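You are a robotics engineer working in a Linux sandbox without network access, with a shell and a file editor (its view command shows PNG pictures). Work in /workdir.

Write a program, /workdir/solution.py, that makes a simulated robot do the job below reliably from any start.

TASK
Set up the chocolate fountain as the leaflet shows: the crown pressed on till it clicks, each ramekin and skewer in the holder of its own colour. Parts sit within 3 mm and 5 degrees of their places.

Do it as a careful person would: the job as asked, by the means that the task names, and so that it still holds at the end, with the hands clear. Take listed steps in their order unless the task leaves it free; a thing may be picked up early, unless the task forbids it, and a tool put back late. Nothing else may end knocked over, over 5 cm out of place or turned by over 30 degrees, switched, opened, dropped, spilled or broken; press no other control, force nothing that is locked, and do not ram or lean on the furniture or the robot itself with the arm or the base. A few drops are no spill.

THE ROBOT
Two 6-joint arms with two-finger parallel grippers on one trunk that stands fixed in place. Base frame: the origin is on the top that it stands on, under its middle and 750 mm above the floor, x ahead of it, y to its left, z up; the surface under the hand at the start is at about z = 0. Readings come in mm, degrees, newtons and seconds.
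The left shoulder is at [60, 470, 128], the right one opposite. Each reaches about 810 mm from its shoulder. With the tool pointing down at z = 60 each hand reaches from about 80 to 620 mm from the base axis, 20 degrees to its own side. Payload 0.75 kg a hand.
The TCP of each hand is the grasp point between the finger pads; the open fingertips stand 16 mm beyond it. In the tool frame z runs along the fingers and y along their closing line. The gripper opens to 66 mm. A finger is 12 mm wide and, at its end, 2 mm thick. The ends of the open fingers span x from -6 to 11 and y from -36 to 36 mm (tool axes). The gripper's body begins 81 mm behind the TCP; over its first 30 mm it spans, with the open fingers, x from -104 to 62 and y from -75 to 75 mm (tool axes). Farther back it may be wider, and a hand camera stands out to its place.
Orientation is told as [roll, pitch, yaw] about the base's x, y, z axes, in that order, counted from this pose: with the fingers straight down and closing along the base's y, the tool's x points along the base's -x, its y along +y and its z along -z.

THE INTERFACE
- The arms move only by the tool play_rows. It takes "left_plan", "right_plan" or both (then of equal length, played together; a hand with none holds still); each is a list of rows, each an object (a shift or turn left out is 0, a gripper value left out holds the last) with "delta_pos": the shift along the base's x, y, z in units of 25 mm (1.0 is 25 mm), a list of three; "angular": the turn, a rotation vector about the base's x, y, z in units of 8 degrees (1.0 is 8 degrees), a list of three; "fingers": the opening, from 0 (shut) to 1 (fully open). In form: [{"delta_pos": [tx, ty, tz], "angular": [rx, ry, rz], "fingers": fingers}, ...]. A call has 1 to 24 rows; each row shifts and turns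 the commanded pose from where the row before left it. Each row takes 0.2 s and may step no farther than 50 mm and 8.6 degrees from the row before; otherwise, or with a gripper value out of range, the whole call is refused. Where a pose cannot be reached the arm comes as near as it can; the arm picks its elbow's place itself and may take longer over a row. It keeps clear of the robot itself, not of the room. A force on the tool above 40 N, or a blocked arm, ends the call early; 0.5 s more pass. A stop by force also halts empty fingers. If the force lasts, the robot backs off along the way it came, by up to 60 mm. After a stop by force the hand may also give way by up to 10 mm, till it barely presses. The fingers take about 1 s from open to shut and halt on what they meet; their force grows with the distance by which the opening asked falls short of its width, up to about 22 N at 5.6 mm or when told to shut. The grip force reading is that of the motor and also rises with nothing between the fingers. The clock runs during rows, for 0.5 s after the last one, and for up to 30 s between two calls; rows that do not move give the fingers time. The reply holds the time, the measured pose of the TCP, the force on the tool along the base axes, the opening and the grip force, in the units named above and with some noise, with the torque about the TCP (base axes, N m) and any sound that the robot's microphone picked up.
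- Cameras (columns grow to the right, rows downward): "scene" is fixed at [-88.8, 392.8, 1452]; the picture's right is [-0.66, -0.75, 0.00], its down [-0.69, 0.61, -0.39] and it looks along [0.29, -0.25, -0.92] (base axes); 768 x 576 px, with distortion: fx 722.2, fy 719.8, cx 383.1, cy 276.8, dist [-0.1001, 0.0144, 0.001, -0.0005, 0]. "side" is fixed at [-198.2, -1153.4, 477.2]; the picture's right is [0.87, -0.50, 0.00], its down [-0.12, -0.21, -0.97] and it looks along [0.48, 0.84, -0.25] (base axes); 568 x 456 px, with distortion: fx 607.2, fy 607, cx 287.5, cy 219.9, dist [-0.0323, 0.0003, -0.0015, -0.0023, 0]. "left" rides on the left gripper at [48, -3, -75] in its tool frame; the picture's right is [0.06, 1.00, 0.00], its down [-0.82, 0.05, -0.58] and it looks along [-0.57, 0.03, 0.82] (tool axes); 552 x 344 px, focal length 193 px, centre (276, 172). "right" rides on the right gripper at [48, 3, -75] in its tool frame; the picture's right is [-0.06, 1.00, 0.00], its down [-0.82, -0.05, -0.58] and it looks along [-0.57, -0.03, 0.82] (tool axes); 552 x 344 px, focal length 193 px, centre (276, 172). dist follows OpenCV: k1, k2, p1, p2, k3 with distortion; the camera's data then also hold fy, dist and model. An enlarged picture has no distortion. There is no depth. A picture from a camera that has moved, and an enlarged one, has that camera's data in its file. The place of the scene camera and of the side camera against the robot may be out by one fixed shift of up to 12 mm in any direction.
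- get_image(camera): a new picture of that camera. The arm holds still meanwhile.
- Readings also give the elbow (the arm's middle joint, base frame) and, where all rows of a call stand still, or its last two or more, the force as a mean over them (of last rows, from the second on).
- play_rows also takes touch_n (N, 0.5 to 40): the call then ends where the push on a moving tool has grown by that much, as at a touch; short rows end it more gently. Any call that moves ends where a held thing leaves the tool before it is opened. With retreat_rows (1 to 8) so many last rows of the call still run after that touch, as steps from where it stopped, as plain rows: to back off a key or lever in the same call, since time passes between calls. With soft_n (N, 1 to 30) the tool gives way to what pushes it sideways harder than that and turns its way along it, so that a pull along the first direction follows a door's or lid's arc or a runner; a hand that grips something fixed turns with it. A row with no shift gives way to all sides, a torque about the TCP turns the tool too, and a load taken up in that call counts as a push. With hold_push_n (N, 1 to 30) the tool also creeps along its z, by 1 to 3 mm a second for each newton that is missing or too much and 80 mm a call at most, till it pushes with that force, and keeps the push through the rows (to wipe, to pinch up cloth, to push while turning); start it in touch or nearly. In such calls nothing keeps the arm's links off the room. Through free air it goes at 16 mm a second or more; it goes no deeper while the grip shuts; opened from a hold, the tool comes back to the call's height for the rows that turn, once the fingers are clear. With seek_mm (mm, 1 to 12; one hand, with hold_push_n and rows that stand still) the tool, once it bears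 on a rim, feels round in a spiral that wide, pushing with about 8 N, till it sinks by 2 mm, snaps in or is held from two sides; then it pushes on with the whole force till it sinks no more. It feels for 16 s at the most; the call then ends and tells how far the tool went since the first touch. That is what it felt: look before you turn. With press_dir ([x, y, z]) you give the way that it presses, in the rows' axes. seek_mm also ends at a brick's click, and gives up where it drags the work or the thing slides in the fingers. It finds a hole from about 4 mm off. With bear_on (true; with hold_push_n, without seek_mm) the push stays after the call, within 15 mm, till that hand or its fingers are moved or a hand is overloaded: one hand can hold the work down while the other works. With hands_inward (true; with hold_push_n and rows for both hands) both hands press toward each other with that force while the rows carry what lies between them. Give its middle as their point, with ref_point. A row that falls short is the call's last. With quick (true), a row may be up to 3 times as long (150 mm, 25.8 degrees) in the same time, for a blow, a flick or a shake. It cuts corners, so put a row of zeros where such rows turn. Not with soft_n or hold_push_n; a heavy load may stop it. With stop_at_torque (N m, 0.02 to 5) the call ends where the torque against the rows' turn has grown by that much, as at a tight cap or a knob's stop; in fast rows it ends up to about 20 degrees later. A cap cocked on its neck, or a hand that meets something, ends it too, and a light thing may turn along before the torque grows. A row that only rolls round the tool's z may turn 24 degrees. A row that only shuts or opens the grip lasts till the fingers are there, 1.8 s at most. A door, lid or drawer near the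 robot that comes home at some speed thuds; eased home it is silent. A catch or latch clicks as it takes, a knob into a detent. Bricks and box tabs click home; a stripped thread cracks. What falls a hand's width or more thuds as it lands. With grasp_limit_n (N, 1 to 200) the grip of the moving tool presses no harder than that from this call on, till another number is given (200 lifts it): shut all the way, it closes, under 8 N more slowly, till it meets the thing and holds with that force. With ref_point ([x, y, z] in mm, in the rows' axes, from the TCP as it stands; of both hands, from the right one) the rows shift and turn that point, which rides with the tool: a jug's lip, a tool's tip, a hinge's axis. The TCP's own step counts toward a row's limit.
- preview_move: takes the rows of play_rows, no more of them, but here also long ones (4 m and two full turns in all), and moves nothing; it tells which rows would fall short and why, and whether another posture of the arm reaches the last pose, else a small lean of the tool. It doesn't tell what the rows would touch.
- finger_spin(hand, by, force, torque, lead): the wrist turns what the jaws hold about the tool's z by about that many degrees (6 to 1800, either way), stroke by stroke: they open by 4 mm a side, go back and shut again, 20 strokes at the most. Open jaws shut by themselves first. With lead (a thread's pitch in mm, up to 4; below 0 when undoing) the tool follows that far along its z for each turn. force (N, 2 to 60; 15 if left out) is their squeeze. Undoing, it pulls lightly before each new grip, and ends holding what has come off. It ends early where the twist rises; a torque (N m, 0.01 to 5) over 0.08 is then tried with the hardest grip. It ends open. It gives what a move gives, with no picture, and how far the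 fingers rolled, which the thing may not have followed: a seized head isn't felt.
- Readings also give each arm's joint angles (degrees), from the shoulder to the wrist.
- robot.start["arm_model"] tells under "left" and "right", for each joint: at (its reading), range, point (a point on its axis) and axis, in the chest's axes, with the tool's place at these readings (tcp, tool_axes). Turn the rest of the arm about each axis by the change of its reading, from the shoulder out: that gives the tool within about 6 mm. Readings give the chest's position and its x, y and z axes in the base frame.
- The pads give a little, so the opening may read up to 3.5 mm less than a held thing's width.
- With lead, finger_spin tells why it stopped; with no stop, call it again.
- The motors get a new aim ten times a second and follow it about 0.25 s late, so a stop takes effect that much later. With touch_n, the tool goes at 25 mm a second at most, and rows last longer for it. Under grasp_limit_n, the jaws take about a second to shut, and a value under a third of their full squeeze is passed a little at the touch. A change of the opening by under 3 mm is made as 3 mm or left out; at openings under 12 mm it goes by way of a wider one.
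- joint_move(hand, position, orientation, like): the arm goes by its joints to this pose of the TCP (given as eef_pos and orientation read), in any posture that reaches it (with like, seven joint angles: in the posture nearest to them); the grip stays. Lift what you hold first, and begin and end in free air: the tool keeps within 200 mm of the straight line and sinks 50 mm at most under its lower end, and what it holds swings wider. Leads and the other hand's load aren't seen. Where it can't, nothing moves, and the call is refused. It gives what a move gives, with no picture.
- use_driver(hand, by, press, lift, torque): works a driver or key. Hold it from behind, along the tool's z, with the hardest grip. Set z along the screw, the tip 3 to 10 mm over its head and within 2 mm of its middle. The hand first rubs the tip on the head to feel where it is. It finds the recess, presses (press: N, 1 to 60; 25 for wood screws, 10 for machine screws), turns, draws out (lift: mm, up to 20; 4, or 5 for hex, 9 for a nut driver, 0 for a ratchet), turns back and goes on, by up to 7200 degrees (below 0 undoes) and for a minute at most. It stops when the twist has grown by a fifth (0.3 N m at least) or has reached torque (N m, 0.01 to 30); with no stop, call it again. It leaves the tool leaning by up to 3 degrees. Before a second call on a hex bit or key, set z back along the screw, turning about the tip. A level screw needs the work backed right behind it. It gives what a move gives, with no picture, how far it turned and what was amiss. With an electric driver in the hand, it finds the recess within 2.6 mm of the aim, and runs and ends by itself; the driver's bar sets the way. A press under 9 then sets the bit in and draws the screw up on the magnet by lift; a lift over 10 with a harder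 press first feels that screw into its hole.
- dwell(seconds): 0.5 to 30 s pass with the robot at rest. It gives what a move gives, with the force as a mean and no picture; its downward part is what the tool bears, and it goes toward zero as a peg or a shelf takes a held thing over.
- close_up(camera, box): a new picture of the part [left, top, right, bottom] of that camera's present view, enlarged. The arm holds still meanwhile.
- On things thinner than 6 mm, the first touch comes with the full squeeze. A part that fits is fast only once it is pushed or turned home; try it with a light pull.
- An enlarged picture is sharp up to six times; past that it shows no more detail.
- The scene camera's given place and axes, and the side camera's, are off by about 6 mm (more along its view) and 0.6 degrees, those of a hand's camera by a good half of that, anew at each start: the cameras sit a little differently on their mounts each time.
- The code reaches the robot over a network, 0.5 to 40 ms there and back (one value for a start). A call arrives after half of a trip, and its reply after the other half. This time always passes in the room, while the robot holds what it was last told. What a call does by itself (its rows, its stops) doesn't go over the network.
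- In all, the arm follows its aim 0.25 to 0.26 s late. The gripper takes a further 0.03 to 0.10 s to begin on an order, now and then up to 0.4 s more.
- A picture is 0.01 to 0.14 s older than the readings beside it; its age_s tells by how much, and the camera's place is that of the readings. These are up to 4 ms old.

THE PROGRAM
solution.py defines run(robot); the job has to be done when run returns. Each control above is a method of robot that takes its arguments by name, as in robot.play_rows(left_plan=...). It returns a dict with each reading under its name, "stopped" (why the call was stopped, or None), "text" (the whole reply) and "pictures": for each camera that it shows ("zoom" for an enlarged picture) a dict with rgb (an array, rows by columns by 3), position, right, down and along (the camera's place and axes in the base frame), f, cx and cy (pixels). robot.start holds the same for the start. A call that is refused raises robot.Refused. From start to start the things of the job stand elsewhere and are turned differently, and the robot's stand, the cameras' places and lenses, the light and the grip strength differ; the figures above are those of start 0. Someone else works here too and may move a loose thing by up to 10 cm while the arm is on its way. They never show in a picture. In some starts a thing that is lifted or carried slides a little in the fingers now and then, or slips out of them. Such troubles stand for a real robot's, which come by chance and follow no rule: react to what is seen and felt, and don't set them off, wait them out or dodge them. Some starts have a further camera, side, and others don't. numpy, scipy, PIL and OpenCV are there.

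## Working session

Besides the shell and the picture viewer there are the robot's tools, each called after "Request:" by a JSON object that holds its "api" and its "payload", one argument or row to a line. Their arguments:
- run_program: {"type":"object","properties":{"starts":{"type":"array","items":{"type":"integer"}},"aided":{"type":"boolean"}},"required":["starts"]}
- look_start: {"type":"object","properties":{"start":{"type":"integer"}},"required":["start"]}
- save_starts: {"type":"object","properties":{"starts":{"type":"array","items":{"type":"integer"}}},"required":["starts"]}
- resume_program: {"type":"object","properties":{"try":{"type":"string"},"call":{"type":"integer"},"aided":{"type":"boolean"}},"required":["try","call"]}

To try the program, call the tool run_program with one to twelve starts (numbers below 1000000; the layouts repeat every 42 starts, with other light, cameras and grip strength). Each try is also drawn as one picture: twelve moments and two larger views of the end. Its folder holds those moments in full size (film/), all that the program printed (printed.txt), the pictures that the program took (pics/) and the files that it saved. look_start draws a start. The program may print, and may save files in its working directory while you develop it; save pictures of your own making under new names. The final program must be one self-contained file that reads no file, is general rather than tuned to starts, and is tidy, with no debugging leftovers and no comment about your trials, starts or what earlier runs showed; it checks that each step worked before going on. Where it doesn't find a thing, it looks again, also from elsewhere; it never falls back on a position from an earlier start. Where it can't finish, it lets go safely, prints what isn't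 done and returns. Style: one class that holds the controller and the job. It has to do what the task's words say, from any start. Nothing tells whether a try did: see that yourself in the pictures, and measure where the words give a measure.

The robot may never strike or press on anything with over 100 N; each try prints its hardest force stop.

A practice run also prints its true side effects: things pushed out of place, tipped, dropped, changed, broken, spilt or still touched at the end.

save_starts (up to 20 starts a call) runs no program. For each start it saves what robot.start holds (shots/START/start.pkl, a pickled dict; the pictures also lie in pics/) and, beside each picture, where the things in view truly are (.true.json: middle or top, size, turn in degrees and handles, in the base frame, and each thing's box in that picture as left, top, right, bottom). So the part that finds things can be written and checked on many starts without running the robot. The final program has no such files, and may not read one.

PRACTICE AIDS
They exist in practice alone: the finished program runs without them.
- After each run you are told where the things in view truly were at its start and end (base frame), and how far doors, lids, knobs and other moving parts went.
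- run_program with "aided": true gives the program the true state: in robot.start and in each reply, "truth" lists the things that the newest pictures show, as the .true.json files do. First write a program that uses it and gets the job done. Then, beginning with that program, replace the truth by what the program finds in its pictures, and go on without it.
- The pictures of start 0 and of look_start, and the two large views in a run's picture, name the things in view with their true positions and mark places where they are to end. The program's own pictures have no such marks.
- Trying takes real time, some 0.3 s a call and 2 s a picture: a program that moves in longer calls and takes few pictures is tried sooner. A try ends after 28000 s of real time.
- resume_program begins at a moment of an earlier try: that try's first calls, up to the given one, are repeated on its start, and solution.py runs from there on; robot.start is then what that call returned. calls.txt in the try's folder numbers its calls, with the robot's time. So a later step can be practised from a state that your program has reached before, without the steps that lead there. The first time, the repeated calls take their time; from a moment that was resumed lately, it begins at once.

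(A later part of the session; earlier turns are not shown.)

```bash
cd /workdir; sed -n 1,420p dev/src/d_job.py
```

```text
class FountainJob:
    """The controller of both arms and the job that they do."""

    def __init__(self, robot):
        self.robot = robot
        self.troubles = (RuntimeError, ValueError, robot.Refused)
        self.reading = robot.start
        self.overview = robot.start["pictures"]["scene"]
        self.scene_fix = np.eye(4)
        self.arms = {side: self.new_arm(side) for side in SHOULDERS}
        self.base = self.rack = None
        self.fixtures, self.parts, self.sightings, self.sockets = [], [], [], []
        self.holder_colours = {}
        self.clicked = False
        self.stance, self.failed_stances = None, []
        self.last_trouble = "it would not stay in place"

    def new_arm(self, side):
        joints, picture = self.read_joints(side), self.robot.start["pictures"][side]
        mount = inverse(self.read_tool(side)) @ camera_pose(picture)
        sunk = np.array([0, 0.7, 0.7, 0, 0, 0])
        return Record(side=side, command=chain(SHOULDERS[side], joints + lag(joints, sunk))[0], way=sunk,
                      bias=np.zeros(6), offsets=np.zeros(6), shoulder=np.array(SHOULDERS[side]),
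                      home=np.array(SHOULDERS[side]), picture=picture, told_mount=mount, mount=mount, lens=1.0,
                      opening=FULL_OPENING, part=None, grip=None, hold=None, sighted=False, parked=False)

    # ------------------------------------------------------------ moving

    def read_tool(self, side):
        rotation = Rotation.from_euler("xyz", self.reading[side + "_orientation"], degrees=True).as_matrix()
        return pose(rotation @ DOWNWARD, self.reading[side + "_eef_pos"])

    def read_joints(self, side, tool=None):
        told = np.radians(self.reading[side + "_joint angles"])[[0, 1, 3, 4, 5, 6]] * JOINT_SIGNS[side]
        joints = solve(SHOULDERS[side], self.read_tool(side) if tool is None else tool, told)
        return joints if abs(joints - told).max() < 2 * DEG else told

    def joints(self, arm):
        return self.read_joints(arm.side) + arm.offsets

    def tool(self, arm):
        return chain(arm.shoulder, self.joints(arm))[0]

    def play(self, arm, targets):
        """Sends the poses as rows.  False if the robot stopped short."""
        rows = []
        for target in targets:
            shift = target[:3, 3] - arm.command[:3, 3]
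            rotation = to_vector(target[:3, :3] @ arm.command[:3, :3].T) / DEG
            count = max(1, math.ceil(max(norm(shift) / 49, norm(rotation) / 8.5)))
            rows += [{"delta_pos": (shift / count / 25).tolist(), "angular": (rotation / count / 8).tolist(),
                      "fingers": 0.0 if arm.part else arm.opening / FULL_OPENING}] * count
            arm.command = target
        for first in range(0, len(rows), 24):
            self.reading = self.robot.play_rows(**{arm.side + "_plan": rows[first:first + 24]})
            if arm.part and arm.part.kind == "crown":
                self.clicked |= any(sound in str(self.reading.get("heard")) for sound in ("snap", "click"))
            if self.reading["stopped"]:
                arm.command, arm.way = self.read_tool(arm.side), np.zeros(6)
                return False
            if any(key.startswith(arm.side + " hand out of reach") for key in self.reading):
                joints = self.read_joints(arm.side)
                arm.command = chain(SHOULDERS[arm.side], joints + arm.bias + lag(joints, arm.way))[0]
                return False
        return True

    def halt(self):
        return RuntimeError("the arm was stopped: " + (self.reading["stopped"] or "it can't reach there"))

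    def swing(self, arm, joints):
        """Goes by the joints, which alone takes the wrist through its straight posture."""
        arm.way, arm.parked = np.sign(joints - self.joints(arm)), False
        told = joints - arm.offsets + arm.bias + lag(joints, arm.way)
        tool = chain(SHOULDERS[arm.side], told)[0]
        self.reading = self.robot.joint_move(
            hand=arm.side, position=tool[:3, 3].tolist(), like=np.insert(told * JOINT_SIGNS[arm.side] / DEG, 2, 0).tolist(),
            orientation=Rotation.from_matrix(tool[:3, :3] @ DOWNWARD).as_euler("xyz", degrees=True).tolist())
        arm.command = self.read_tool(arm.side) if self.reading["stopped"] else tool
        if self.reading["stopped"]:
            raise self.halt()

    def follow(self, arm, path, learn=0.5):
        """Moves through the joint angles, leading each joint by its lag, and learns from what is left."""
        passed, moved, commands = self.joints(arm), np.zeros(6, bool), []
        arm.way, arm.parked = 0.6 * arm.way, False
        for joints in path:
            moving = abs(joints - passed) > LEAST_STEP
            arm.way = np.where(moving, np.sign(joints - passed), arm.way)
            passed, moved = np.where(moving, joints, passed), moved | moving
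            commands.append(passed - arm.offsets + arm.bias + lag(passed, arm.way))
        through = self.play(arm, chain(SHOULDERS[arm.side], np.array(commands + commands[-1:]))[0])
        if through:
            arm.bias = np.clip(arm.bias + learn * moved * (passed - self.joints(arm)), -2 * DEG, 2 * DEG)
        return through

    def line(self, arm, goal, step):
        """Joint angles along the straight way of the tool to the goal."""
        start, joints = self.tool(arm), self.joints(arm)
        shift, rotation = goal[:3, 3] - start[:3, 3], to_vector(goal[:3, :3] @ start[:3, :3].T)
        count, path = math.ceil(max(norm(shift) / step, norm(rotation) / (5 * DEG), 1)), []
        for share in np.arange(1, count + 1) / count:
            joints = solve(arm.shoulder, pose(from_vector(share * rotation) @ start[:3, :3],
                                              start[:3, 3] + share * shift), joints)
            path.append(joints)
        if np.isnan(path).any():
            raise RuntimeError("out of reach")
        return path

    def glide(self, arm, goal, step=12, learn=0.5):
        if not self.follow(arm, self.line(arm, goal, step), learn):
            raise self.halt()

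    def settle(self, arm, goal, point, aside, below, above):
        """Corrects the tool's pose till a point that rides with it is near enough to its aim."""
        for _ in range(6):
            tool = self.tool(arm)
            error = apply(tool, point) - apply(goal, point)
            level = -below <= error[2] <= above
            if level and norm(error[:2]) <= aside and norm(to_vector(tool[:3, :3] @ goal[:3, :3].T)) < DEG:
                return
            self.glide(arm, shifted(goal, UP * (error[2] - 0.3) * level), step=4)

    def set_fingers(self, arm, opening):
        """Opens or shuts the fingers and tells how far apart they end."""
        self.reading = self.robot.play_rows(**{arm.side + "_plan": [{"fingers": opening / FULL_OPENING}]})
        return self.reading[arm.side + "_opening"]

    # ------------------------------------------------------------ keeping clear

    def spheres(self, arm, joints, opening, load=None):
        """Centres and radii of spheres that cover the hand, its load (a part and its hold) and the arm."""
        tool, (shoulder, elbow, _, wrist) = chain(arm.shoulder, joints)
        hand = [finger_spheres(round(opening)), GRIPPER]
        if load:
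            points = apply(load[1], surface_points(load[0].kind))
            hand.append(np.c_[points, np.zeros(len(points))])
        hand = np.concatenate(hand)
        links = [wrist + share * (elbow - wrist) for share in np.linspace(0, 1, 7)]
        links += [elbow + share * (shoulder - elbow) for share in (0.2, 0.4, 0.6)]
        return (np.concatenate([apply(tool, hand[:, :3]), np.stack(links, -2)], -2),
                np.r_[hand[:, 3], np.full(len(links), 40)])

    def floor(self, points, margin=0):
        """Height of the board or the table under the points."""
        local = apply(inverse(self.rack), points)[..., :2]
        return BOARD_TOP * ((local > BOARD[0] - margin) & (local < BOARD[1] + margin)).all(-1)

    def room_gap(self, points):
        """Distance from the mast, table, leaflet and wall; before the survey, from all that may stand about."""
        gap = np.minimum(norm(points[:, :2]) - 45, 60)
        if self.rack is None:
            over_base = 140 - norm(points[:, :2] - self.base.frame[:2, 3]) if self.base else -np.inf
            return np.minimum(gap, np.maximum(points[:, 2] - 175, np.minimum(over_base, points[:, 2] - 90)))
        x, y, z = apply(inverse(self.rack), points).T
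        leaflet = np.maximum.reduce([(30 - x + 0.25 * z) * 0.97, z - 330, abs(y - 277) - 260])
        crockery = np.maximum(points[:, 1] + 560, points[:, 2] - 70)
        return np.minimum.reduce([gap, leaflet, crockery, 190 - x, points[:, 2] - self.floor(points, 8) + 4])

    def clearance(self, arm, joints, opening, load=None, ignore=(), close=()):
        """For each set of joint angles, the least gap to anything.  Near the close parts less will do."""
        centres, radii = self.spheres(arm, joints, opening, load)
        points = centres.reshape(-1, 3)
        gap = self.room_gap(points)
        for thing in self.fixtures + self.parts:
            if thing.frame is not None and not among(thing, ignore) and not (load and thing is load[0]):
                slack = 6 * among(thing, close)
                gap = np.minimum(gap, distance_from(SHAPES[thing.kind], thing.frame, points) + slack)
        other = self.other(arm)
        if not other.parked and not among(other, ignore):
            for centre, radius in zip(*self.spheres(other, self.joints(other), other.opening)):
                gap = np.minimum(gap, norm(points - centre) - radius)
        gap, hand = gap.reshape(centres.shape[:-1]) - radii, centres[..., :-3, :]
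        pedestal = norm(hand - (*arm.shoulder[:2], 57)) - 115 - radii[:-3]
        return np.minimum(gap.min(-1), pedestal.min(-1))

    def other(self, arm):
        return next(other for other in self.arms.values() if other is not arm)

    def waypoints(self, arm, start, goal):
        """Postures to pass through: raised above both ends, and scattered between them."""
        rng, found = np.random.default_rng(0), []
        for joints in (start, goal):
            tool, inward = chain(arm.shoulder, joints)[0], -polar(1, joints[0] / DEG)
            offsets = [up * UP + back * inward for up, back in
                       ((40, 0), (30, 60), (100, 0), (100, 90), (170, 40), (170, 160), (260, 120), (260, 260))]
            offsets += [30 * UP - back * tool[:3, 2] for back in (40, 100)]
            found.append(solve(arm.shoulder, shifted(tool, np.array(offsets)), joints))
        found.append(start + rng.random((90, 1)) * (goal - start)
                     + rng.normal((0, -15, -10, 0, 0, 0), (20, 20, 25, 15, 20, 15), (90, 6)) * DEG)
        found = np.concatenate(found)
        bent = (found[:, 2] > ELBOW_STRAIGHT + 15 * DEG) & (abs(found[:, 4]) > 12 * DEG)
        return found[bent & ((found > LOWEST + 4 * DEG) & (found < HIGHEST - 4 * DEG)).all(1)]

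    def route(self, arm, start, goal):
        """Joint angles along the shortest clear way over the waypoints."""
        load = (arm.part, arm.hold) if arm.part else None
        opening = max(arm.opening, self.reading[arm.side + "_opening"])
        ends = self.clearance(arm, np.array([start, goal]), opening, load)

        def is_clear(path):
            need = np.minimum(ends[0] + 0.15 * span(start, path), ends[1] + 0.15 * span(goal, path)) - 3
            return self.clearance(arm, path, opening, load) >= np.minimum(need, 18)

        stops = self.waypoints(arm, start, goal)
        stops = np.concatenate([[start, goal], stops[is_clear(stops)]])
        lengths, legs = span(stops[:, None], stops) + 30, {}
        for _ in range(600):
            total, before = dijkstra(lengths, indices=1, return_predecessors=True)
            if total[0] == np.inf:
                break
            way = [0]
            while way[-1] != 1:
                way.append(before[way[-1]])
            for a, b in zip(way, way[1:]):
                if (a, b) not in legs:
                    leg = np.linspace(stops[a], stops[b], math.ceil(lengths[a, b] / 11) + 1)[1:]
                    if not is_clear(leg).all():
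                        lengths[a, b] = lengths[b, a] = np.inf
                        break
                    legs[a, b] = leg[::-3][::-1]
            else:
                return np.concatenate([legs[pair] for pair in zip(way, way[1:])])
        raise RuntimeError("no clear way")

    def travel(self, arm, goal):
        """Takes the arm through free air to the goal's joint angles."""
        arm.shoulder = arm.home
        for _ in range(2):
            path = self.route(arm, self.joints(arm), goal)
            if len(path) > 1:
                path = np.insert(path, -1, (path[-2] + 2 * goal) / 3, 0)
            path = path[(abs(path[:, 4]) > 8 * DEG) | (np.arange(len(path)) == len(path) - 1)]
            for leg in np.split(path, np.flatnonzero(np.diff(np.sign(path[:, 4]))) + 1):
                if self.joints(arm)[4] * np.sign(leg[0, 4]) < 6 * DEG:
                    self.swing(arm, leg[0])
                if not self.follow(arm, leg):
                    raise self.halt()
            if abs(self.joints(arm) - goal).max() < 8 * DEG:
                return
        raise RuntimeError("the arm did not arrive")

    def approach(self, arm, tool, offset):
        """Travels to a pose that lies off the tool's final one, in the posture of that."""
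        self.travel(arm, solve(arm.shoulder, shifted(tool, offset), solve(arm.shoulder, tool)))

    def park(self, arm):
        """Folds the arm away to its own side, out of the scene camera's view."""
        if not arm.parked:
            self.travel(arm, np.radians([np.sign(arm.shoulder[1]) * 50, -15, 85, 0, 100, 0]))
            arm.parked = True

    # ------------------------------------------------------------ looking

    def take_view(self, camera, points, margin):
        """A view from the scene or a hand camera, enlarged to the points and a margin round them."""
        arm = self.arms.get(camera)
        whole = arm.picture if arm else self.overview
        size = np.array(whole["rgb"].shape[1::-1])
        frame = self.tool(arm) @ arm.mount if arm else self.scene_fix @ camera_pose(whole)
        local = apply(inverse(frame), np.reshape(points, (-1, 3)))
        depth = np.maximum(local[:, 2:], 30)
        flat = local[:, :2] / depth
        if whole.get("dist") is not None:
            flat = flat * (1 + whole["dist"][0] * (flat ** 2).sum(1, keepdims=True))
        low, high = (np.clip((whole["cx"], whole["cy"]) + whole["f"] * corner, 0, size)
                     for corner in ((flat - margin / depth).min(0), (flat + margin / depth).max(0)))
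        reach = np.clip(((high - low) / size).max(), 1 / 6, 1) * size / 2
        centre = np.clip((low + high) / 2, reach, size - reach)
        box = np.clip(np.r_[centre - reach, centre + reach], 0, np.r_[size, size])
        picture = self.robot.close_up(camera=camera, box=box.tolist())["pictures"]["zoom"]
        if arm:
            told = self.read_joints(camera, camera_pose(picture) @ inverse(arm.told_mount))
            view = make_view(picture, chain(arm.shoulder, told + arm.offsets)[0] @ arm.mount, arm.lens)
            view.told = told
            self.mask_fingers(arm, view)
        else:
            view = make_view(picture, self.scene_fix @ camera_pose(picture))
            self.mask_arms(view)
        view.camera = camera
        return view

    def mask_fingers(self, arm, view):
        inner = self.reading[arm.side + "_opening"] / 2
        for side in (-1, 1):
            sections = [pixels(view, apply(inverse(arm.mount), [
                (x, side * y, z + 1) for x in (low - 1, high + 1) for y in (inner - 0.3, inner + thick + 3)]))
                for z, low, high, thick in FINGER[:-1]]
            for pair in zip(sections, sections[1:]):
                cv2.fillConvexPoly(view.mask, cv2.convexHull(np.concatenate(pair).astype(np.int32)), 1)

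    def mask_arms(self, view):
        for arm in self.arms.values():
            centres, radii = self.spheres(arm, self.joints(arm), arm.opening)
            local = apply(inverse(view.frame), centres)
            for (x, y), radius in zip(pixels(view, local), (radii + 8) * view.focal / local[:, 2]):
                cv2.circle(view.mask, (int(x), int(y)), int(radius), 1, -1)

    def others(self, things):
        return bodies(other for other in self.fixtures + self.parts
                      if other.frame is not None and not among(other, things))

    def fit_part(self, view, part, frame, shift, tilt):
        """Fits a part that lies within about shift mm and tilt degrees of frame; the fit holds its pose."""
        fits, threaded = [], part.kind == "auger"
        pivot = next((apply(self.tool(arm), PADS) for arm in self.arms.values() if arm.part is part),
                     middle(part.kind, frame))
        for spin in np.arange(6 if threaded else 1) * np.pi / 3:
            guess = frame @ pose(turn(2, spin))
            fits.append(locate(view, [(SHAPES[part.kind], guess)], pivot,
                               doubt_of(guess, shift, tilt, 25 if threaded else 0.1), self.others([part])))
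            fits[-1].frame = fits[-1].move @ guess
        return max(fits, key=lambda fit: fit.merit)

    def look_at(self, camera, part, shift, tilt, view=None):
        """Finds a part again near where it should be.  False if it doesn't show there."""
        view = view or self.take_view(camera, outline(part), 10 + 3 * shift)
        fit = self.fit_part(view, part, part.frame, shift, tilt)
        if fit.score < FOUND + 0.15:
            wider = self.fit_part(view, part, part.frame, 2.5 * shift, 3 * tilt)
            fit = wider if wider.score > fit.score + 0.12 else fit
        if fit.score >= FOUND:
            part.frame = fit.frame
        return fit.score >= FOUND

    def look_in_hand(self, arm, view=None):
        """Measures how the part really sits between the fingers, in which it may have slid or swung."""
        part = arm.part
        if self.reading[arm.side + "_opening"] < arm.opening - 6:
            raise RuntimeError("the " + part.kind + " slipped out")
        part.frame = self.tool(arm) @ arm.hold
        view = view or self.take_view(arm.side, outline(part), 20)
        tool = view.frame @ inverse(arm.mount)
        part.frame = tool @ arm.hold
        if not self.look_at(arm.side, part, *((0.3, 0.3) if arm.sighted else (1.2, 2.5)), view):
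            if arm.sighted:
                arm.sighted = False
                raise RuntimeError("the skewer has moved in the fingers")
            swung = [tool @ twist(np.r_[0, 0, 0, 0, swing * DEG, 0], PADS) @ arm.hold
                     for swing in range(-60, 61, 15)]
            fit = max((self.fit_part(view, part, frame, 5, 6) for frame in swung), key=lambda fit: fit.score)
            if fit.score < FOUND:
                raise RuntimeError("the " + part.kind + " doesn't show in the hand")
            part.frame = fit.frame
        arm.hold = inverse(tool) @ part.frame

    def sight_tip(self, arm):
        """Corrects a held skewer's tilt, which its outline hardly tells, by where its tip shows."""
        holds, eye = [], arm.mount[:3, 3]
        for height in (90, 78, 66, 84, 72):
            self.glide(arm, self.over_seat(arm, height))
            view = self.take_view(arm.side, apply(self.tool(arm) @ arm.hold, [-40 * UP, 128 * UP]), 12)
            self.look_in_hand(arm, view)
            end = shaft_end(view, arm.part.frame)
            if end is not None:
                tip, seen = apply(arm.hold, [0 * UP, end * UP]) - eye
                lever = tip + eye - PADS
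                swing = np.cross(lever, seen * norm(tip) / norm(seen) - tip) / (lever @ tip / norm(tip)) ** 2
                holds.append(twist(np.r_[0, 0, 0, swing], PADS) @ arm.hold)
                if any(norm(hold[:3, 3] - holds[-1][:3, 3]) < 1.5 for hold in holds[:-1]):
                    arm.hold, arm.sighted = holds[-1], True
                    return
        raise RuntimeError("the skewer's tip doesn't show")

    def lookout(self, arm, target, aside=0, lean=0, roll=0, beyond=0, nearest=320):
        """Joint angles from which the hand camera looks at the target or beyond it, or None."""
        bearing = math.atan2(*(target - arm.shoulder)[1::-1]) / DEG + aside
        rotation = turn(2, bearing * DEG) @ turn(1, -lean * DEG) @ DOWNWARD @ turn(2, roll * DEG)
        camera, distances = pose(rotation) @ arm.mount, np.arange(nearest, nearest + 130, 15)[:, None]
        tools = pose(rotation, target + polar(beyond, bearing) - camera[:3, 3] - distances * camera[:3, 2])
        return next((joints for joints in solve(arm.shoulder, tools)
                     if strain(joints) < 6 and self.clearance(arm, joints, FULL_OPENING) > 19), None)

    def looks(self, places, margin):
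        """Lists of places with a view of each: first from the scene camera, then from a hand above them."""
        square = np.array([(x, y, z) for x in (-CELL, CELL) for y in (-CELL, CELL) for z in (0, 60)])
        for arm in self.arms.values():
            self.park(arm)
        yield [(place, self.take_view("scene", place + square, margin)) for place in places]
        for arm in self.arms.values():
            for place in places:
                joints = self.lookout(arm, place, lean=-15) if place[1] * np.sign(arm.shoulder[1]) > -150 else None
                if joints is not None:
                    self.travel(arm, joints)
                    yield [(place, self.take_view(arm.side, place + square, margin))]
            self.park(arm)

    # ------------------------------------------------------------ calibrating

    def find_base(self):
        for tiles in self.looks([np.array([350, y, BOARD_TOP]) for y in (-110, 130)], 130):
            rough = [(score, frame, view) for place, view in tiles for score, frame in scan(
                view, SHAPES["base"], pose(turn(2, np.arange(0, 360, 8) * DEG), place), CELL, 6)]
            rough.sort(key=lambda found: -found[0])
            if rough:
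                view = self.take_view(rough[0][2].camera, rough[0][1][:3, 3], 180)
                fits = [(locate(view, [(SHAPES["base"], frame)], frame[:3, 3], doubt_of(frame, 7, 0.7, 4)), frame)
                        for _, frame, _ in rough[:4]]
                fit, frame = max(fits, key=lambda pair: pair[0].score)
                if fit.score >= FOUND:
                    return fit.move @ frame
        raise RuntimeError("the base doesn't show")

    def calibrate(self):
        """Finds each arm's joint offsets and camera mount, and the base's true place, from views of it."""
        rough = self.base.frame
        for arm in self.arms.values():
            self.park(self.other(arm))
            for stance in LOOKOUTS:
                joints = self.lookout(arm, self.base.frame[:3, 3] + 40 * UP, *stance)
                if joints is None:
                    continue
                self.travel(arm, joints)
                view = self.take_view(arm.side, apply(self.base.frame, circle(140, 20, 12)), 15)
                known = len(self.seen_by(arm)) > 2
                doubt = np.diag([4 if known else 6] * 3 + [(1 if known else 3) * DEG] * 3) ** 2
                fit = locate(view, bodies([self.base]), view.frame[:3, 3], doubt, lens_doubt=0.01)
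                if fit.score >= FOUND:
                    loose = fit.doubt + np.diag([0.4] * 3 + [0.1 * DEG] * 3 + [0.001]) ** 2
                    self.sightings.append(Record(
                        side=arm.side, told=view.told, lens=arm.lens * (1 + fit.motion[6]),
```

```bash
cd /workdir; sed -n 420,800p dev/src/d_job.py
```

```text
                        side=arm.side, told=view.told, lens=arm.lens * (1 + fit.motion[6]),
                        camera=inverse(fit.move @ self.base.frame) @ view.frame,
                        weight=inverse(np.linalg.cholesky(loose))))
                    self.adjust(rough)
            if len(self.seen_by(arm)) < 3:
                raise RuntimeError("the " + arm.side + " hand's camera doesn't see the base")

    def seen_by(self, arm):
        return [seen for seen in self.sightings if seen.side == arm.side]

    def adjust(self, rough):
        """Sets the base's place and the arms' errors to what best explains all sightings."""
        spread = np.r_[10, 10, DEG, np.tile(np.r_[np.radians([1, 1.5, 1.5, 2, 2, 3]), [2] * 3, [4] * 3,
                                                  [0.4 * DEG] * 3, 0.008], 2)]

        def errors(values):
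            out, values = [values], values * spread
            self.base.frame = pose(turn(2, math.atan2(rough[1, 0], rough[0, 0]) + values[2]),
                                   np.r_[rough[:2, 3] + values[:2], BOARD_TOP])
            for arm, own in zip(self.arms.values(), values[3:].reshape(2, -1)):
                arm.shoulder = arm.home = SHOULDERS[arm.side] + own[6:9]
                arm.offsets, arm.lens = own[:6], 1 + own[15]
                arm.mount = arm.told_mount @ twist(own[9:15], np.zeros(3))
                mine = self.seen_by(arm)
                if mine:
                    model = chain(arm.shoulder, np.array([seen.told for seen in mine]) + arm.offsets)[0] @ arm.mount
                    real = self.base.frame @ np.array([seen.camera for seen in mine])
                    off = np.c_[model[:, :3, 3] - real[:, :3, 3],
                                to_vector(model[:, :3, :3] @ np.swapaxes(real[:, :3, :3], 1, 2)),
                                [seen.lens - arm.lens for seen in mine]]
                    out += [seen.weight @ row for seen, row in zip(mine, off)]
            return np.concatenate(out)

        errors(least_squares(errors, np.zeros(len(spread)), loss="soft_l1", f_scale=2, max_nfev=12).x)

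    def register_scene(self):
        """Corrects the scene camera's pose so that it shows the base where the hands found it."""
        for arm in self.arms.values():
            self.park(arm)
        centre = self.base.frame[:3, 3]
        view = self.take_view("scene", centre, 170)
        lever = np.eye(6)
        lever[:3, 3:] = np.cross(np.eye(3), centre - view.frame[:3, 3]).T
        fit = locate(view, bodies([self.base]), centre, lever @ np.diag([7.0] * 3 + [0.5 * DEG] * 3) ** 2 @ lever.T)
        if fit.score < FOUND:
            raise RuntimeError("the base is not where the hands saw it")
        self.scene_fix = inverse(fit.move) @ self.scene_fix
        for name, (places, radius, height) in HOLDERS.items():
            self.holder_colours[name] = np.array([
                colour_at(view, apply(fit.move @ self.base.frame, at + circle(radius, height, 40)),
                          [(SHAPES["base"], fit.move @ self.base.frame)]) for at in places])

    # ------------------------------------------------------------ finding the parts

    @staticmethod
    def resting_poses(name, tilt, place):
        """Poses of a part that lies so tilted at a place, facing every way."""
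        item = SHAPES[name][0]
        count = max(1, round(2 * np.pi * math.sin(tilt * DEG) * item.radius / 10))
        rotations = turn(2, np.arange(count) * 2 * np.pi / count) @ turn(1, tilt * DEG)
        height = -(surface_points(name) @ rotations[0, 2]).min()
        return pose(rotations, place - rotations @ item.middle * (1, 1, 0) + height * UP)

    def rested(self, part, frame, view):
        """The pose slid along the line of sight, which tells distance poorly, to where the part bears."""
        if frame[2, 2] > 0.98 and part.kind in ("auger", "skewer"):
            return frame
        ray = middle(part.kind, frame) - view.frame[:3, 3]
        slides = np.arange(-35, 50)[:, None] * ray / norm(ray)
        points = (apply(frame, surface_points(part.kind)) + slides[:, None]).reshape(-1, 3)
        gap = points[:, 2] - self.floor(points, -8)
        for thing in self.fixtures + [other for other in self.parts if other.placed]:
            gap = np.minimum(gap, distance_from(SHAPES[thing.kind], thing.frame, points))
        bears = gap.reshape(len(slides), -1).min(1) < 0.5
        return shifted(frame, slides[bears.argmax()]) if bears.any() and not bears[0] else frame

    def is_free(self, part, frame):
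        """Whether the part could lie there without being inside something else."""
        points, centre = apply(frame, surface_points(part.kind)), middle(part.kind, frame)
        if not 40 < centre[0] < self.rack[0, 3] + 130 or not -600 < centre[1] < 680 or points[:, 2].min() < -14:
            return False
        if self.room_gap(centre[None] + 30 * UP)[0] < 0 or any(norm(centre - spot) < 15 for spot in part.refuted):
            return False
        for thing in [self.base] + self.parts:
            if thing is not part and thing.frame is not None:
                alike = thing.kind == part.kind or not (thing is self.base or thing.placed)
                reach = max(0.6 * SHAPES[thing.kind][0].profile[:, 0].max(), 15)
                if alike and norm((centre - middle(thing.kind, thing.frame))[:2]) < reach:
                    return False
                if (distance_from(SHAPES[thing.kind], thing.frame, points) < 0.5).mean() > 0.2:
                    return False
        return True

    def is_genuine(self, part, fit):
        """Whether a fit shows the part itself, and not edges of things that are known to be there."""
        view, frame = fit.view, fit.frame
        sight = middle(part.kind, frame) - view.frame[:3, 3]
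        if not fit.score or part.kind == "skewer" and abs(sight @ frame[:3, 2]) > 0.99 * norm(sight):
            return False
        known = visible_edges(view, self.others([part]), gap=2, most=20000).points
        gaps = KDTree(pixels(view, known)).query(pixels(view, fit.edges.points))[0] * norm(sight) / view.focal
        return (gaps < 0.9).mean() < 0.55 and self.is_free(part, self.rested(part, frame, view))

    def search(self, part, tiles, tilts, scans):
        """Looks for the part all over the tiles, first upright, then in the other tilts."""
        name, best = part.kind, Record(score=0.0)
        for some in (tilts[:1], tilts):
            found = []
            for tilt, (k, (place, view)) in itertools.product(some, enumerate(tiles)):
                if (name, tilt, k) not in scans:
                    frames = self.resting_poses(name, tilt, place - 5 * UP * (tilt > 0))
                    scans[name, tilt, k] = [hit + (view,) for hit in scan(view, SHAPES[name], frames, CELL, 5)]
                found += scans[name, tilt, k]
            found.sort(key=lambda hit: -hit[0])
            found = list(itertools.islice((hit for hit in found if self.is_free(part, hit[1])), 80))
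            if not found:
                continue
            places = np.array([np.r_[middle(name, frame), 30 * frame[:3, 2]] for _, frame, _ in found])
            fits = [(self.fit_part(found[k][2], part, found[k][1], (4, 4, 6), 6), found[k][2].camera)
                    for k in peaks(places, np.array([hit[0] for hit in found]), 4 * len(some), 12)]
            for rough, camera in sorted(fits, key=lambda pair: -pair[0].score)[:min(len(some), 4)]:
                fit = self.look_closer(camera, part, rough.frame, (2, 2, 5), 5)
                best = fit if fit.score > best.score and self.is_genuine(part, fit) else best
                if best.score > 0.7:
                    return self.note(part, best)
        return best.score >= FOUND + 0.05 and self.note(part, best)

    def look_closer(self, camera, part, frame, shift, tilt):
        view = self.take_view(camera, apply(frame, surface_points(part.kind)), 10 + 2 * np.max(shift))
        fit = self.fit_part(view, part, frame, shift, tilt)
        fit.view = view
        return fit

    def note(self, part, fit):
        """Records where a part was found and what colour it has."""
        if part.kind == "ramekin":
            points = apply(fit.frame, circle(25.9, 35.1, 60) if fit.frame[2, 2] > 0.6 else circle(27.1, 24, 60))
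            points = points[np.argsort(points[:, 2])[40:]]
        else:
            points = apply(fit.frame, np.r_[circle(5.6, 126.8, 16), circle(3, 128.1, 16), circle(6.1, 105, 16)])
        if part.kind in HOLDERS:
            part.colour = colour_at(fit.view, points, [(SHAPES[part.kind], fit.frame)])
        part.frame = self.rested(part, fit.frame, fit.view)
        return True

    def match_colours(self):
        """Gives each loose ramekin and skewer the free holder that is most like it in colour."""
        for name, colours in self.holder_colours.items():
            parts = [part for part in self.parts if part.kind == name and part.colour is not None]
            free = [k for k in range(len(colours)) if all(part.holder != k for part in parts if part.placed)]
            loose = [part for part in parts if not part.placed]
            if loose:
                for i, k in zip(*linear_sum_assignment([norm(colours[free] - part.colour) ** 2 for part in loose])):
                    loose[i].holder = free[k]

    def find_rack(self, tiles):
        """Finds the row of skewers, and with it the board and the leaflet."""
        yaws = turn(2, np.arange(-6, 7, 3) * DEG)
        found = [hit + (view,) for place, view in tiles
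                 for hit in scan(view, SHAPES["full rack"], pose(yaws, place + BOARD_TOP * UP), CELL, 3)]
        if not found:
            return False
        _, rough, view = max(found, key=lambda hit: hit[0])
        view = self.take_view(view.camera, apply(rough, [(0, y, z) for y in (-215, 215) for z in (0, 130)]), 15)
        fits = [(locate(view, [(SHAPES["full rack"], frame)], frame[:3, 3], doubt_of(frame, (3, 3, 1), 0.3, 2)), frame)
                for frame in (rough @ pose(position=(0, 39 * k, 0)) for k in range(-3, 4))]
        fit, frame = max(fits, key=lambda pair: pair[0].score * len(pair[0].edges.points))
        if fit.score < 0.25:
            return False
        rack = fit.move @ frame
        self.rack = pose(turn(2, math.atan2(rack[1, 0], rack[0, 0])), rack[:3, 3] * (1, 1, 0))
        self.fixtures.append(Record(kind="rack", frame=rack))
        self.sockets = [rack @ pose(position=socket) for socket in SOCKETS]
        view = self.take_view(view.camera, apply(rack, [(0, y, z) for y in (-100, 100) for z in (0, 130)]), 15)
        for socket in self.sockets:
            part = self.add_part("skewer")
            fit = self.fit_part(view, part, socket, 1, 2)
            fit.view = view
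            if fit.score >= FOUND:
                self.note(part, fit)
        return True

    def add_part(self, name):
        self.parts.append(Record(kind=name, frame=None, last_seen=None, refuted=[], colour=None, holder=None,
                                 spot=None, placed=False, tries=0))
        return self.parts[-1]

    def survey(self):
        """Finds the parts; any that doesn't show yet is sought again when its turn comes."""
        looks, scans = self.looks(WORKSPACE, 45), {}
        tiles = next(looks)
        if not any(self.find_rack(some) for some in itertools.chain([tiles], looks)):
            raise RuntimeError("the skewers' rack doesn't show")
        for arm in self.arms.values():
            self.park(arm)
        for name in ("basin",) + ON_THE_TOWER[:3] + ("tower", "auger") + ("ramekin",) * 3 + ("crown",):
            part = self.add_part(name)
            if self.search(part, tiles, KINDS[name].rests, scans) and name == "auger":
                self.fixtures.append(Record(kind="stand", frame=pose(position=(*part.frame[:2, 3], 2 * BOARD_TOP))))
        self.parts.sort(key=lambda part: ORDER.index(part.kind))
        self.match_colours()

    def find_again(self, part):
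        """Seeks a part that is not where it was: there first, then all over the table and the base."""
        for arm in self.arms.values():
            self.park(arm)
        guesses = [(part.last_seen, 5, 8)] if part.last_seen is not None else []
        if part.kind not in HOLDERS or part.holder is not None:
            guesses.append((self.seat(part), (3, 3, 5), 6))
        if part.kind == "skewer":
            guesses += [(socket, 1.5, 2) for socket in self.sockets if self.is_free(part, socket)]
        fits = [self.look_closer("scene", part, *guess) for guess in guesses]
        fit = max((fit for fit in fits if self.is_genuine(part, fit)), key=lambda fit: fit.score, default=None)
        if not (fit and fit.score > 0.65 and self.note(part, fit)):
            places = WORKSPACE + [self.base.frame[:3, 3] + height * UP for height in (12, 80)]
            tilts = KINDS[part.kind].rests + ((45, 135, 180) if part.tries else ())
            if not any(self.search(part, tiles, tilts, {}) for tiles in self.looks(places, 45)):
                part.refuted.clear()
                raise RuntimeError("the " + part.kind + " can't be found")
        self.match_colours()

    @staticmethod
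    def lose(part):
        if part.frame is not None:
            part.last_seen, part.frame, part.placed = part.frame, None, False

    def review(self, parts):
        """Checks with the scene camera that parts in plain sight are where they should be."""
        def is_missing(fit):
            return len(fit.edges.points) >= 30 and fit.score < FOUND

        parts = [part for part in parts if part.frame is not None and not among(part, self.held())]
        if parts:
            view = self.take_view("scene", np.concatenate([outline(part) for part in parts]), 15)
            for part in parts:
                shift = 1.2 if part.placed else 2.5
                if (is_missing(self.fit_part(view, part, part.frame, shift, shift))
                        and is_missing(self.look_closer("scene", part, part.frame, shift, shift))):
                    self.lose(part)

    def review_base(self):
        """Follows the base, and what stands on it, if the scene camera shows that it has moved."""
        placed, frame = [part for part in self.parts if part.placed], self.base.frame
        view = self.take_view("scene", frame[:3, 3], 170)
        fit = locate(view, bodies([self.base]), frame[:3, 3], doubt_of(frame, (3, 3, 0.1), 0.02, 1.5),
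                     self.others([self.base]))
        move = fit.move
        if fit.score < FOUND - 0.1 and len(fit.edges.points) > 100:
            found = self.find_base()
            move = pose(turn(2, math.atan2(found[1, 0], found[0, 0])), (*found[:2, 3], BOARD_TOP)) @ inverse(frame)
        if norm(apply(move @ frame, circle(120, 0, 4)) - apply(frame, circle(120, 0, 4))).max() > 1.5:
            for thing in [self.base] + placed:
                thing.frame = move @ thing.frame

    # ------------------------------------------------------------ choosing grips

    def held(self):
        return [arm.part for arm in self.arms.values() if arm.part]

    def seat(self, part):
        """Where the part is to go: its place on the base, or a spot where it is set aside."""
        if part.spot is not None:
            return part.spot
        holder = HOLDERS[part.kind][0][part.holder] if part.kind in HOLDERS else 0
        return self.base.frame @ pose(position=KINDS[part.kind].seat * UP + holder)

    def lift_for(self, part, grip):
        """How far the part has to be raised to come free, also from the fountain itself."""
        off = apply(inverse(self.seat(part)), part.frame[:3, 3])
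        return max(grip.lift, (KINDS[part.kind].rise - off[2]) * (norm(off[:2]) < 15))

    def hold_for(self, part, grip, lean):
        """The part's pose in the tool's frame when the tool leans by so many degrees from its axis."""
        rotation, point = turn(1, -lean * DEG) @ DOWNWARD, apply(part.frame, (grip.low + 6) * UP)
        depth = min(grip.depth, max(3.0, point[2] - self.floor(point) - 1.5))
        height = grip.low + depth * math.cos(lean * DEG) + 6.25 * abs(math.sin(lean * DEG))
        return inverse(pose(rotation, height * UP - rotation @ (3.2, 0, FINGER[0, 0] - depth)))

    @staticmethod
    def wide_enough(grip):
        return min(FULL_OPENING, max(grip.width + 12, 24))

    @staticmethod
    def way_out(tool, frame, name):
        """The shift that takes the open fingers off a part."""
        back = -tool[..., :3, 2] + 0.4 * UP
        tips = apply(inverse(frame), apply(tool, (3, 0, FINGER[0, 0])))
        above = np.maximum(0, SHAPES[name][0].profile[:, 1].max() - tips[..., 2])
        return back / norm(back)[..., None] * (28 + np.minimum(above, 25))[..., None]

    def stances(self, arm, part, grip, hold, frame, rise, spins):
        """Cost and tool pose for each way round a part at frame: to come or go open, and to lift or lower it."""
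        tools = frame @ pose(turn(2, spins)) @ inverse(hold)
        out, joints = self.way_out(tools, frame, part.kind), solve(arm.shoulder, tools)
        moves = [solve(arm.shoulder, shifted(tools, shift), joints)
                 for shift in (out / 2, out, rise * UP / 2, rise * UP)]
        cost = strain(joints)
        for moved in moves:
            cost = np.maximum(cost, strain(moved))
            cost[abs(moved - joints).max(1) > 50 * DEG] = np.inf
        for failed in self.failed_stances:
            unlike = ((tools - failed)[:, :3] ** 2 / (0.4, 0.4, 0.4, 40 ** 2)).sum((1, 2))
            cost += 4 * np.exp(-unlike)
        able = np.flatnonzero(cost < np.inf)
        if len(able):
            was, part.frame = part.frame, frame
            away = [] if self.other(arm).part and frame is was else [self.other(arm)]
            gaps = [self.clearance(arm, posture[able], self.wide_enough(grip), ignore=away, close=[part]) + more
                    for posture, more in ((joints, 0), (moves[0], 0), (moves[1], -3))]
            gaps += [self.clearance(arm, posture[able], grip.width, ignore=away + [part]) for posture in moves[2:]]
            gaps, part.frame = np.array(gaps), was
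            cost[able] += np.where(gaps.min(0) < 2.5, np.inf, (np.maximum(0, 14 - gaps) ** 2).sum(0) / 50)
        return cost, tools

    def best_stance(self, arm, part, grip, hold, frame, rise, near=None):
        """Cost and tool pose of the cheapest stance; with near, among those close to that tool pose."""
        spins, extra = np.arange(0, 360, 10) * DEG, 0
        if frame[2, 2] < 0.9:
            spins = np.r_[spins, math.atan2(frame[2, 1], frame[2, 0]) + np.array([0, np.pi])]
        if near is not None:
            between = inverse(frame) @ near @ hold
            turns = np.array([0, -5, 5, -10, 10, -15, 15])
            spins = math.atan2(between[1, 0] - between[0, 1], between[0, 0] + between[1, 1]) + turns * DEG
            extra = abs(turns) / 5
        cost, tools = self.stances(arm, part, grip, hold, frame, rise, spins)
        return cost.min(), tools[(cost + extra).argmin()]

    def plan(self, part, goal, rise, arms=None, grip=None):
        """The best arm and lean to take the part where it lies and bring it to the goal; cost inf if none."""
        grip, best = grip or KINDS[part.kind], Record(cost=np.inf)
        lift = 0 if among(part, self.held()) else self.lift_for(part, grip)
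        for lean in sorted(range(-90, 91, 5), key=lambda lean: abs(lean - grip.lean)):
            hold = self.hold_for(part, grip, lean)
            for arm in arms or self.arms.values():
                cost = ((lean - grip.lean) / 30) ** 2
                if cost < best.cost:
                    more, tool = self.best_stance(arm, part, grip, hold, part.frame, lift)
                    cost += more
                if cost < best.cost:
                    cost += self.best_stance(arm, part, grip, hold, goal, rise)[0]
                if cost < best.cost:
                    best = Record(cost=cost, arm=arm, grip=grip, hold=hold, tool=tool, lift=lift, lean=lean)
        return best

    def spare_poses(self, part):
        """Poses in which the part can be set down with room round it: upright ones, then lying ones."""
        grid = np.array([(x, y, 0.0) for x in range(130, int(self.rack[0, 3]) - 70, 15) for y in range(-400, 401, 15)])
        reach = SHAPES[part.kind][0].radius + 8
        level = self.floor(grid, reach) == self.floor(grid, -reach)
        grid[:, 2] = self.floor(grid)
        room = np.minimum.reduce([norm(grid[:, :2] - shoulder[:2]) - 170 for shoulder in SHOULDERS.values()]
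                                 + [norm(grid[:, :2]) - 90])
        for thing in self.fixtures + self.parts:
            if thing is not part and thing.frame is not None:
                for item in SHAPES[thing.kind]:
                    room = np.minimum(room, norm((grid - apply(thing.frame, item.at + item.middle))[:, :2]) - item.radius)
        grid, room = grid[level & (room > reach)], room[level & (room > reach)]
        merit = np.minimum(room - reach, 35) - 0.1 * norm(grid - self.base.frame[:3, 3] * (0.8, 0.3, 1))
        spots = grid[peaks(grid, merit, 6, 70)] if len(grid) else []
        if part.kind == "skewer":
            poses = [socket for socket in self.sockets if self.is_free(part, socket)][:1]
        else:
            poses = [pose(position=spot) for spot in spots]
        lying = KINDS[part.kind].rests[-1]
        for spot in spots[:2] if lying > 80 else ():
            frames = self.resting_poses(part.kind, lying, spot)
            poses += list(frames[::len(frames) // 6])
        return poses

    def plan_relay(self, part, limit):
        """A plan that sets the part down where a second grip can bring it home, both cheaper than limit."""
        was, best = part.frame, Record(cost=np.inf)
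        for spot in self.spare_poses(part):
            part.frame = spot
            onward = self.plan(part, self.seat(part), KINDS[part.kind].rise).cost
            part.frame = was
            if onward < min(limit, best.cost):
                plan = self.plan(part, spot, KINDS[part.kind].lift)
                plan.cost, plan.spot = max(plan.cost, onward), spot
                best = plan if plan.cost < min(limit, best.cost) else best
            if best.cost < 4:
```

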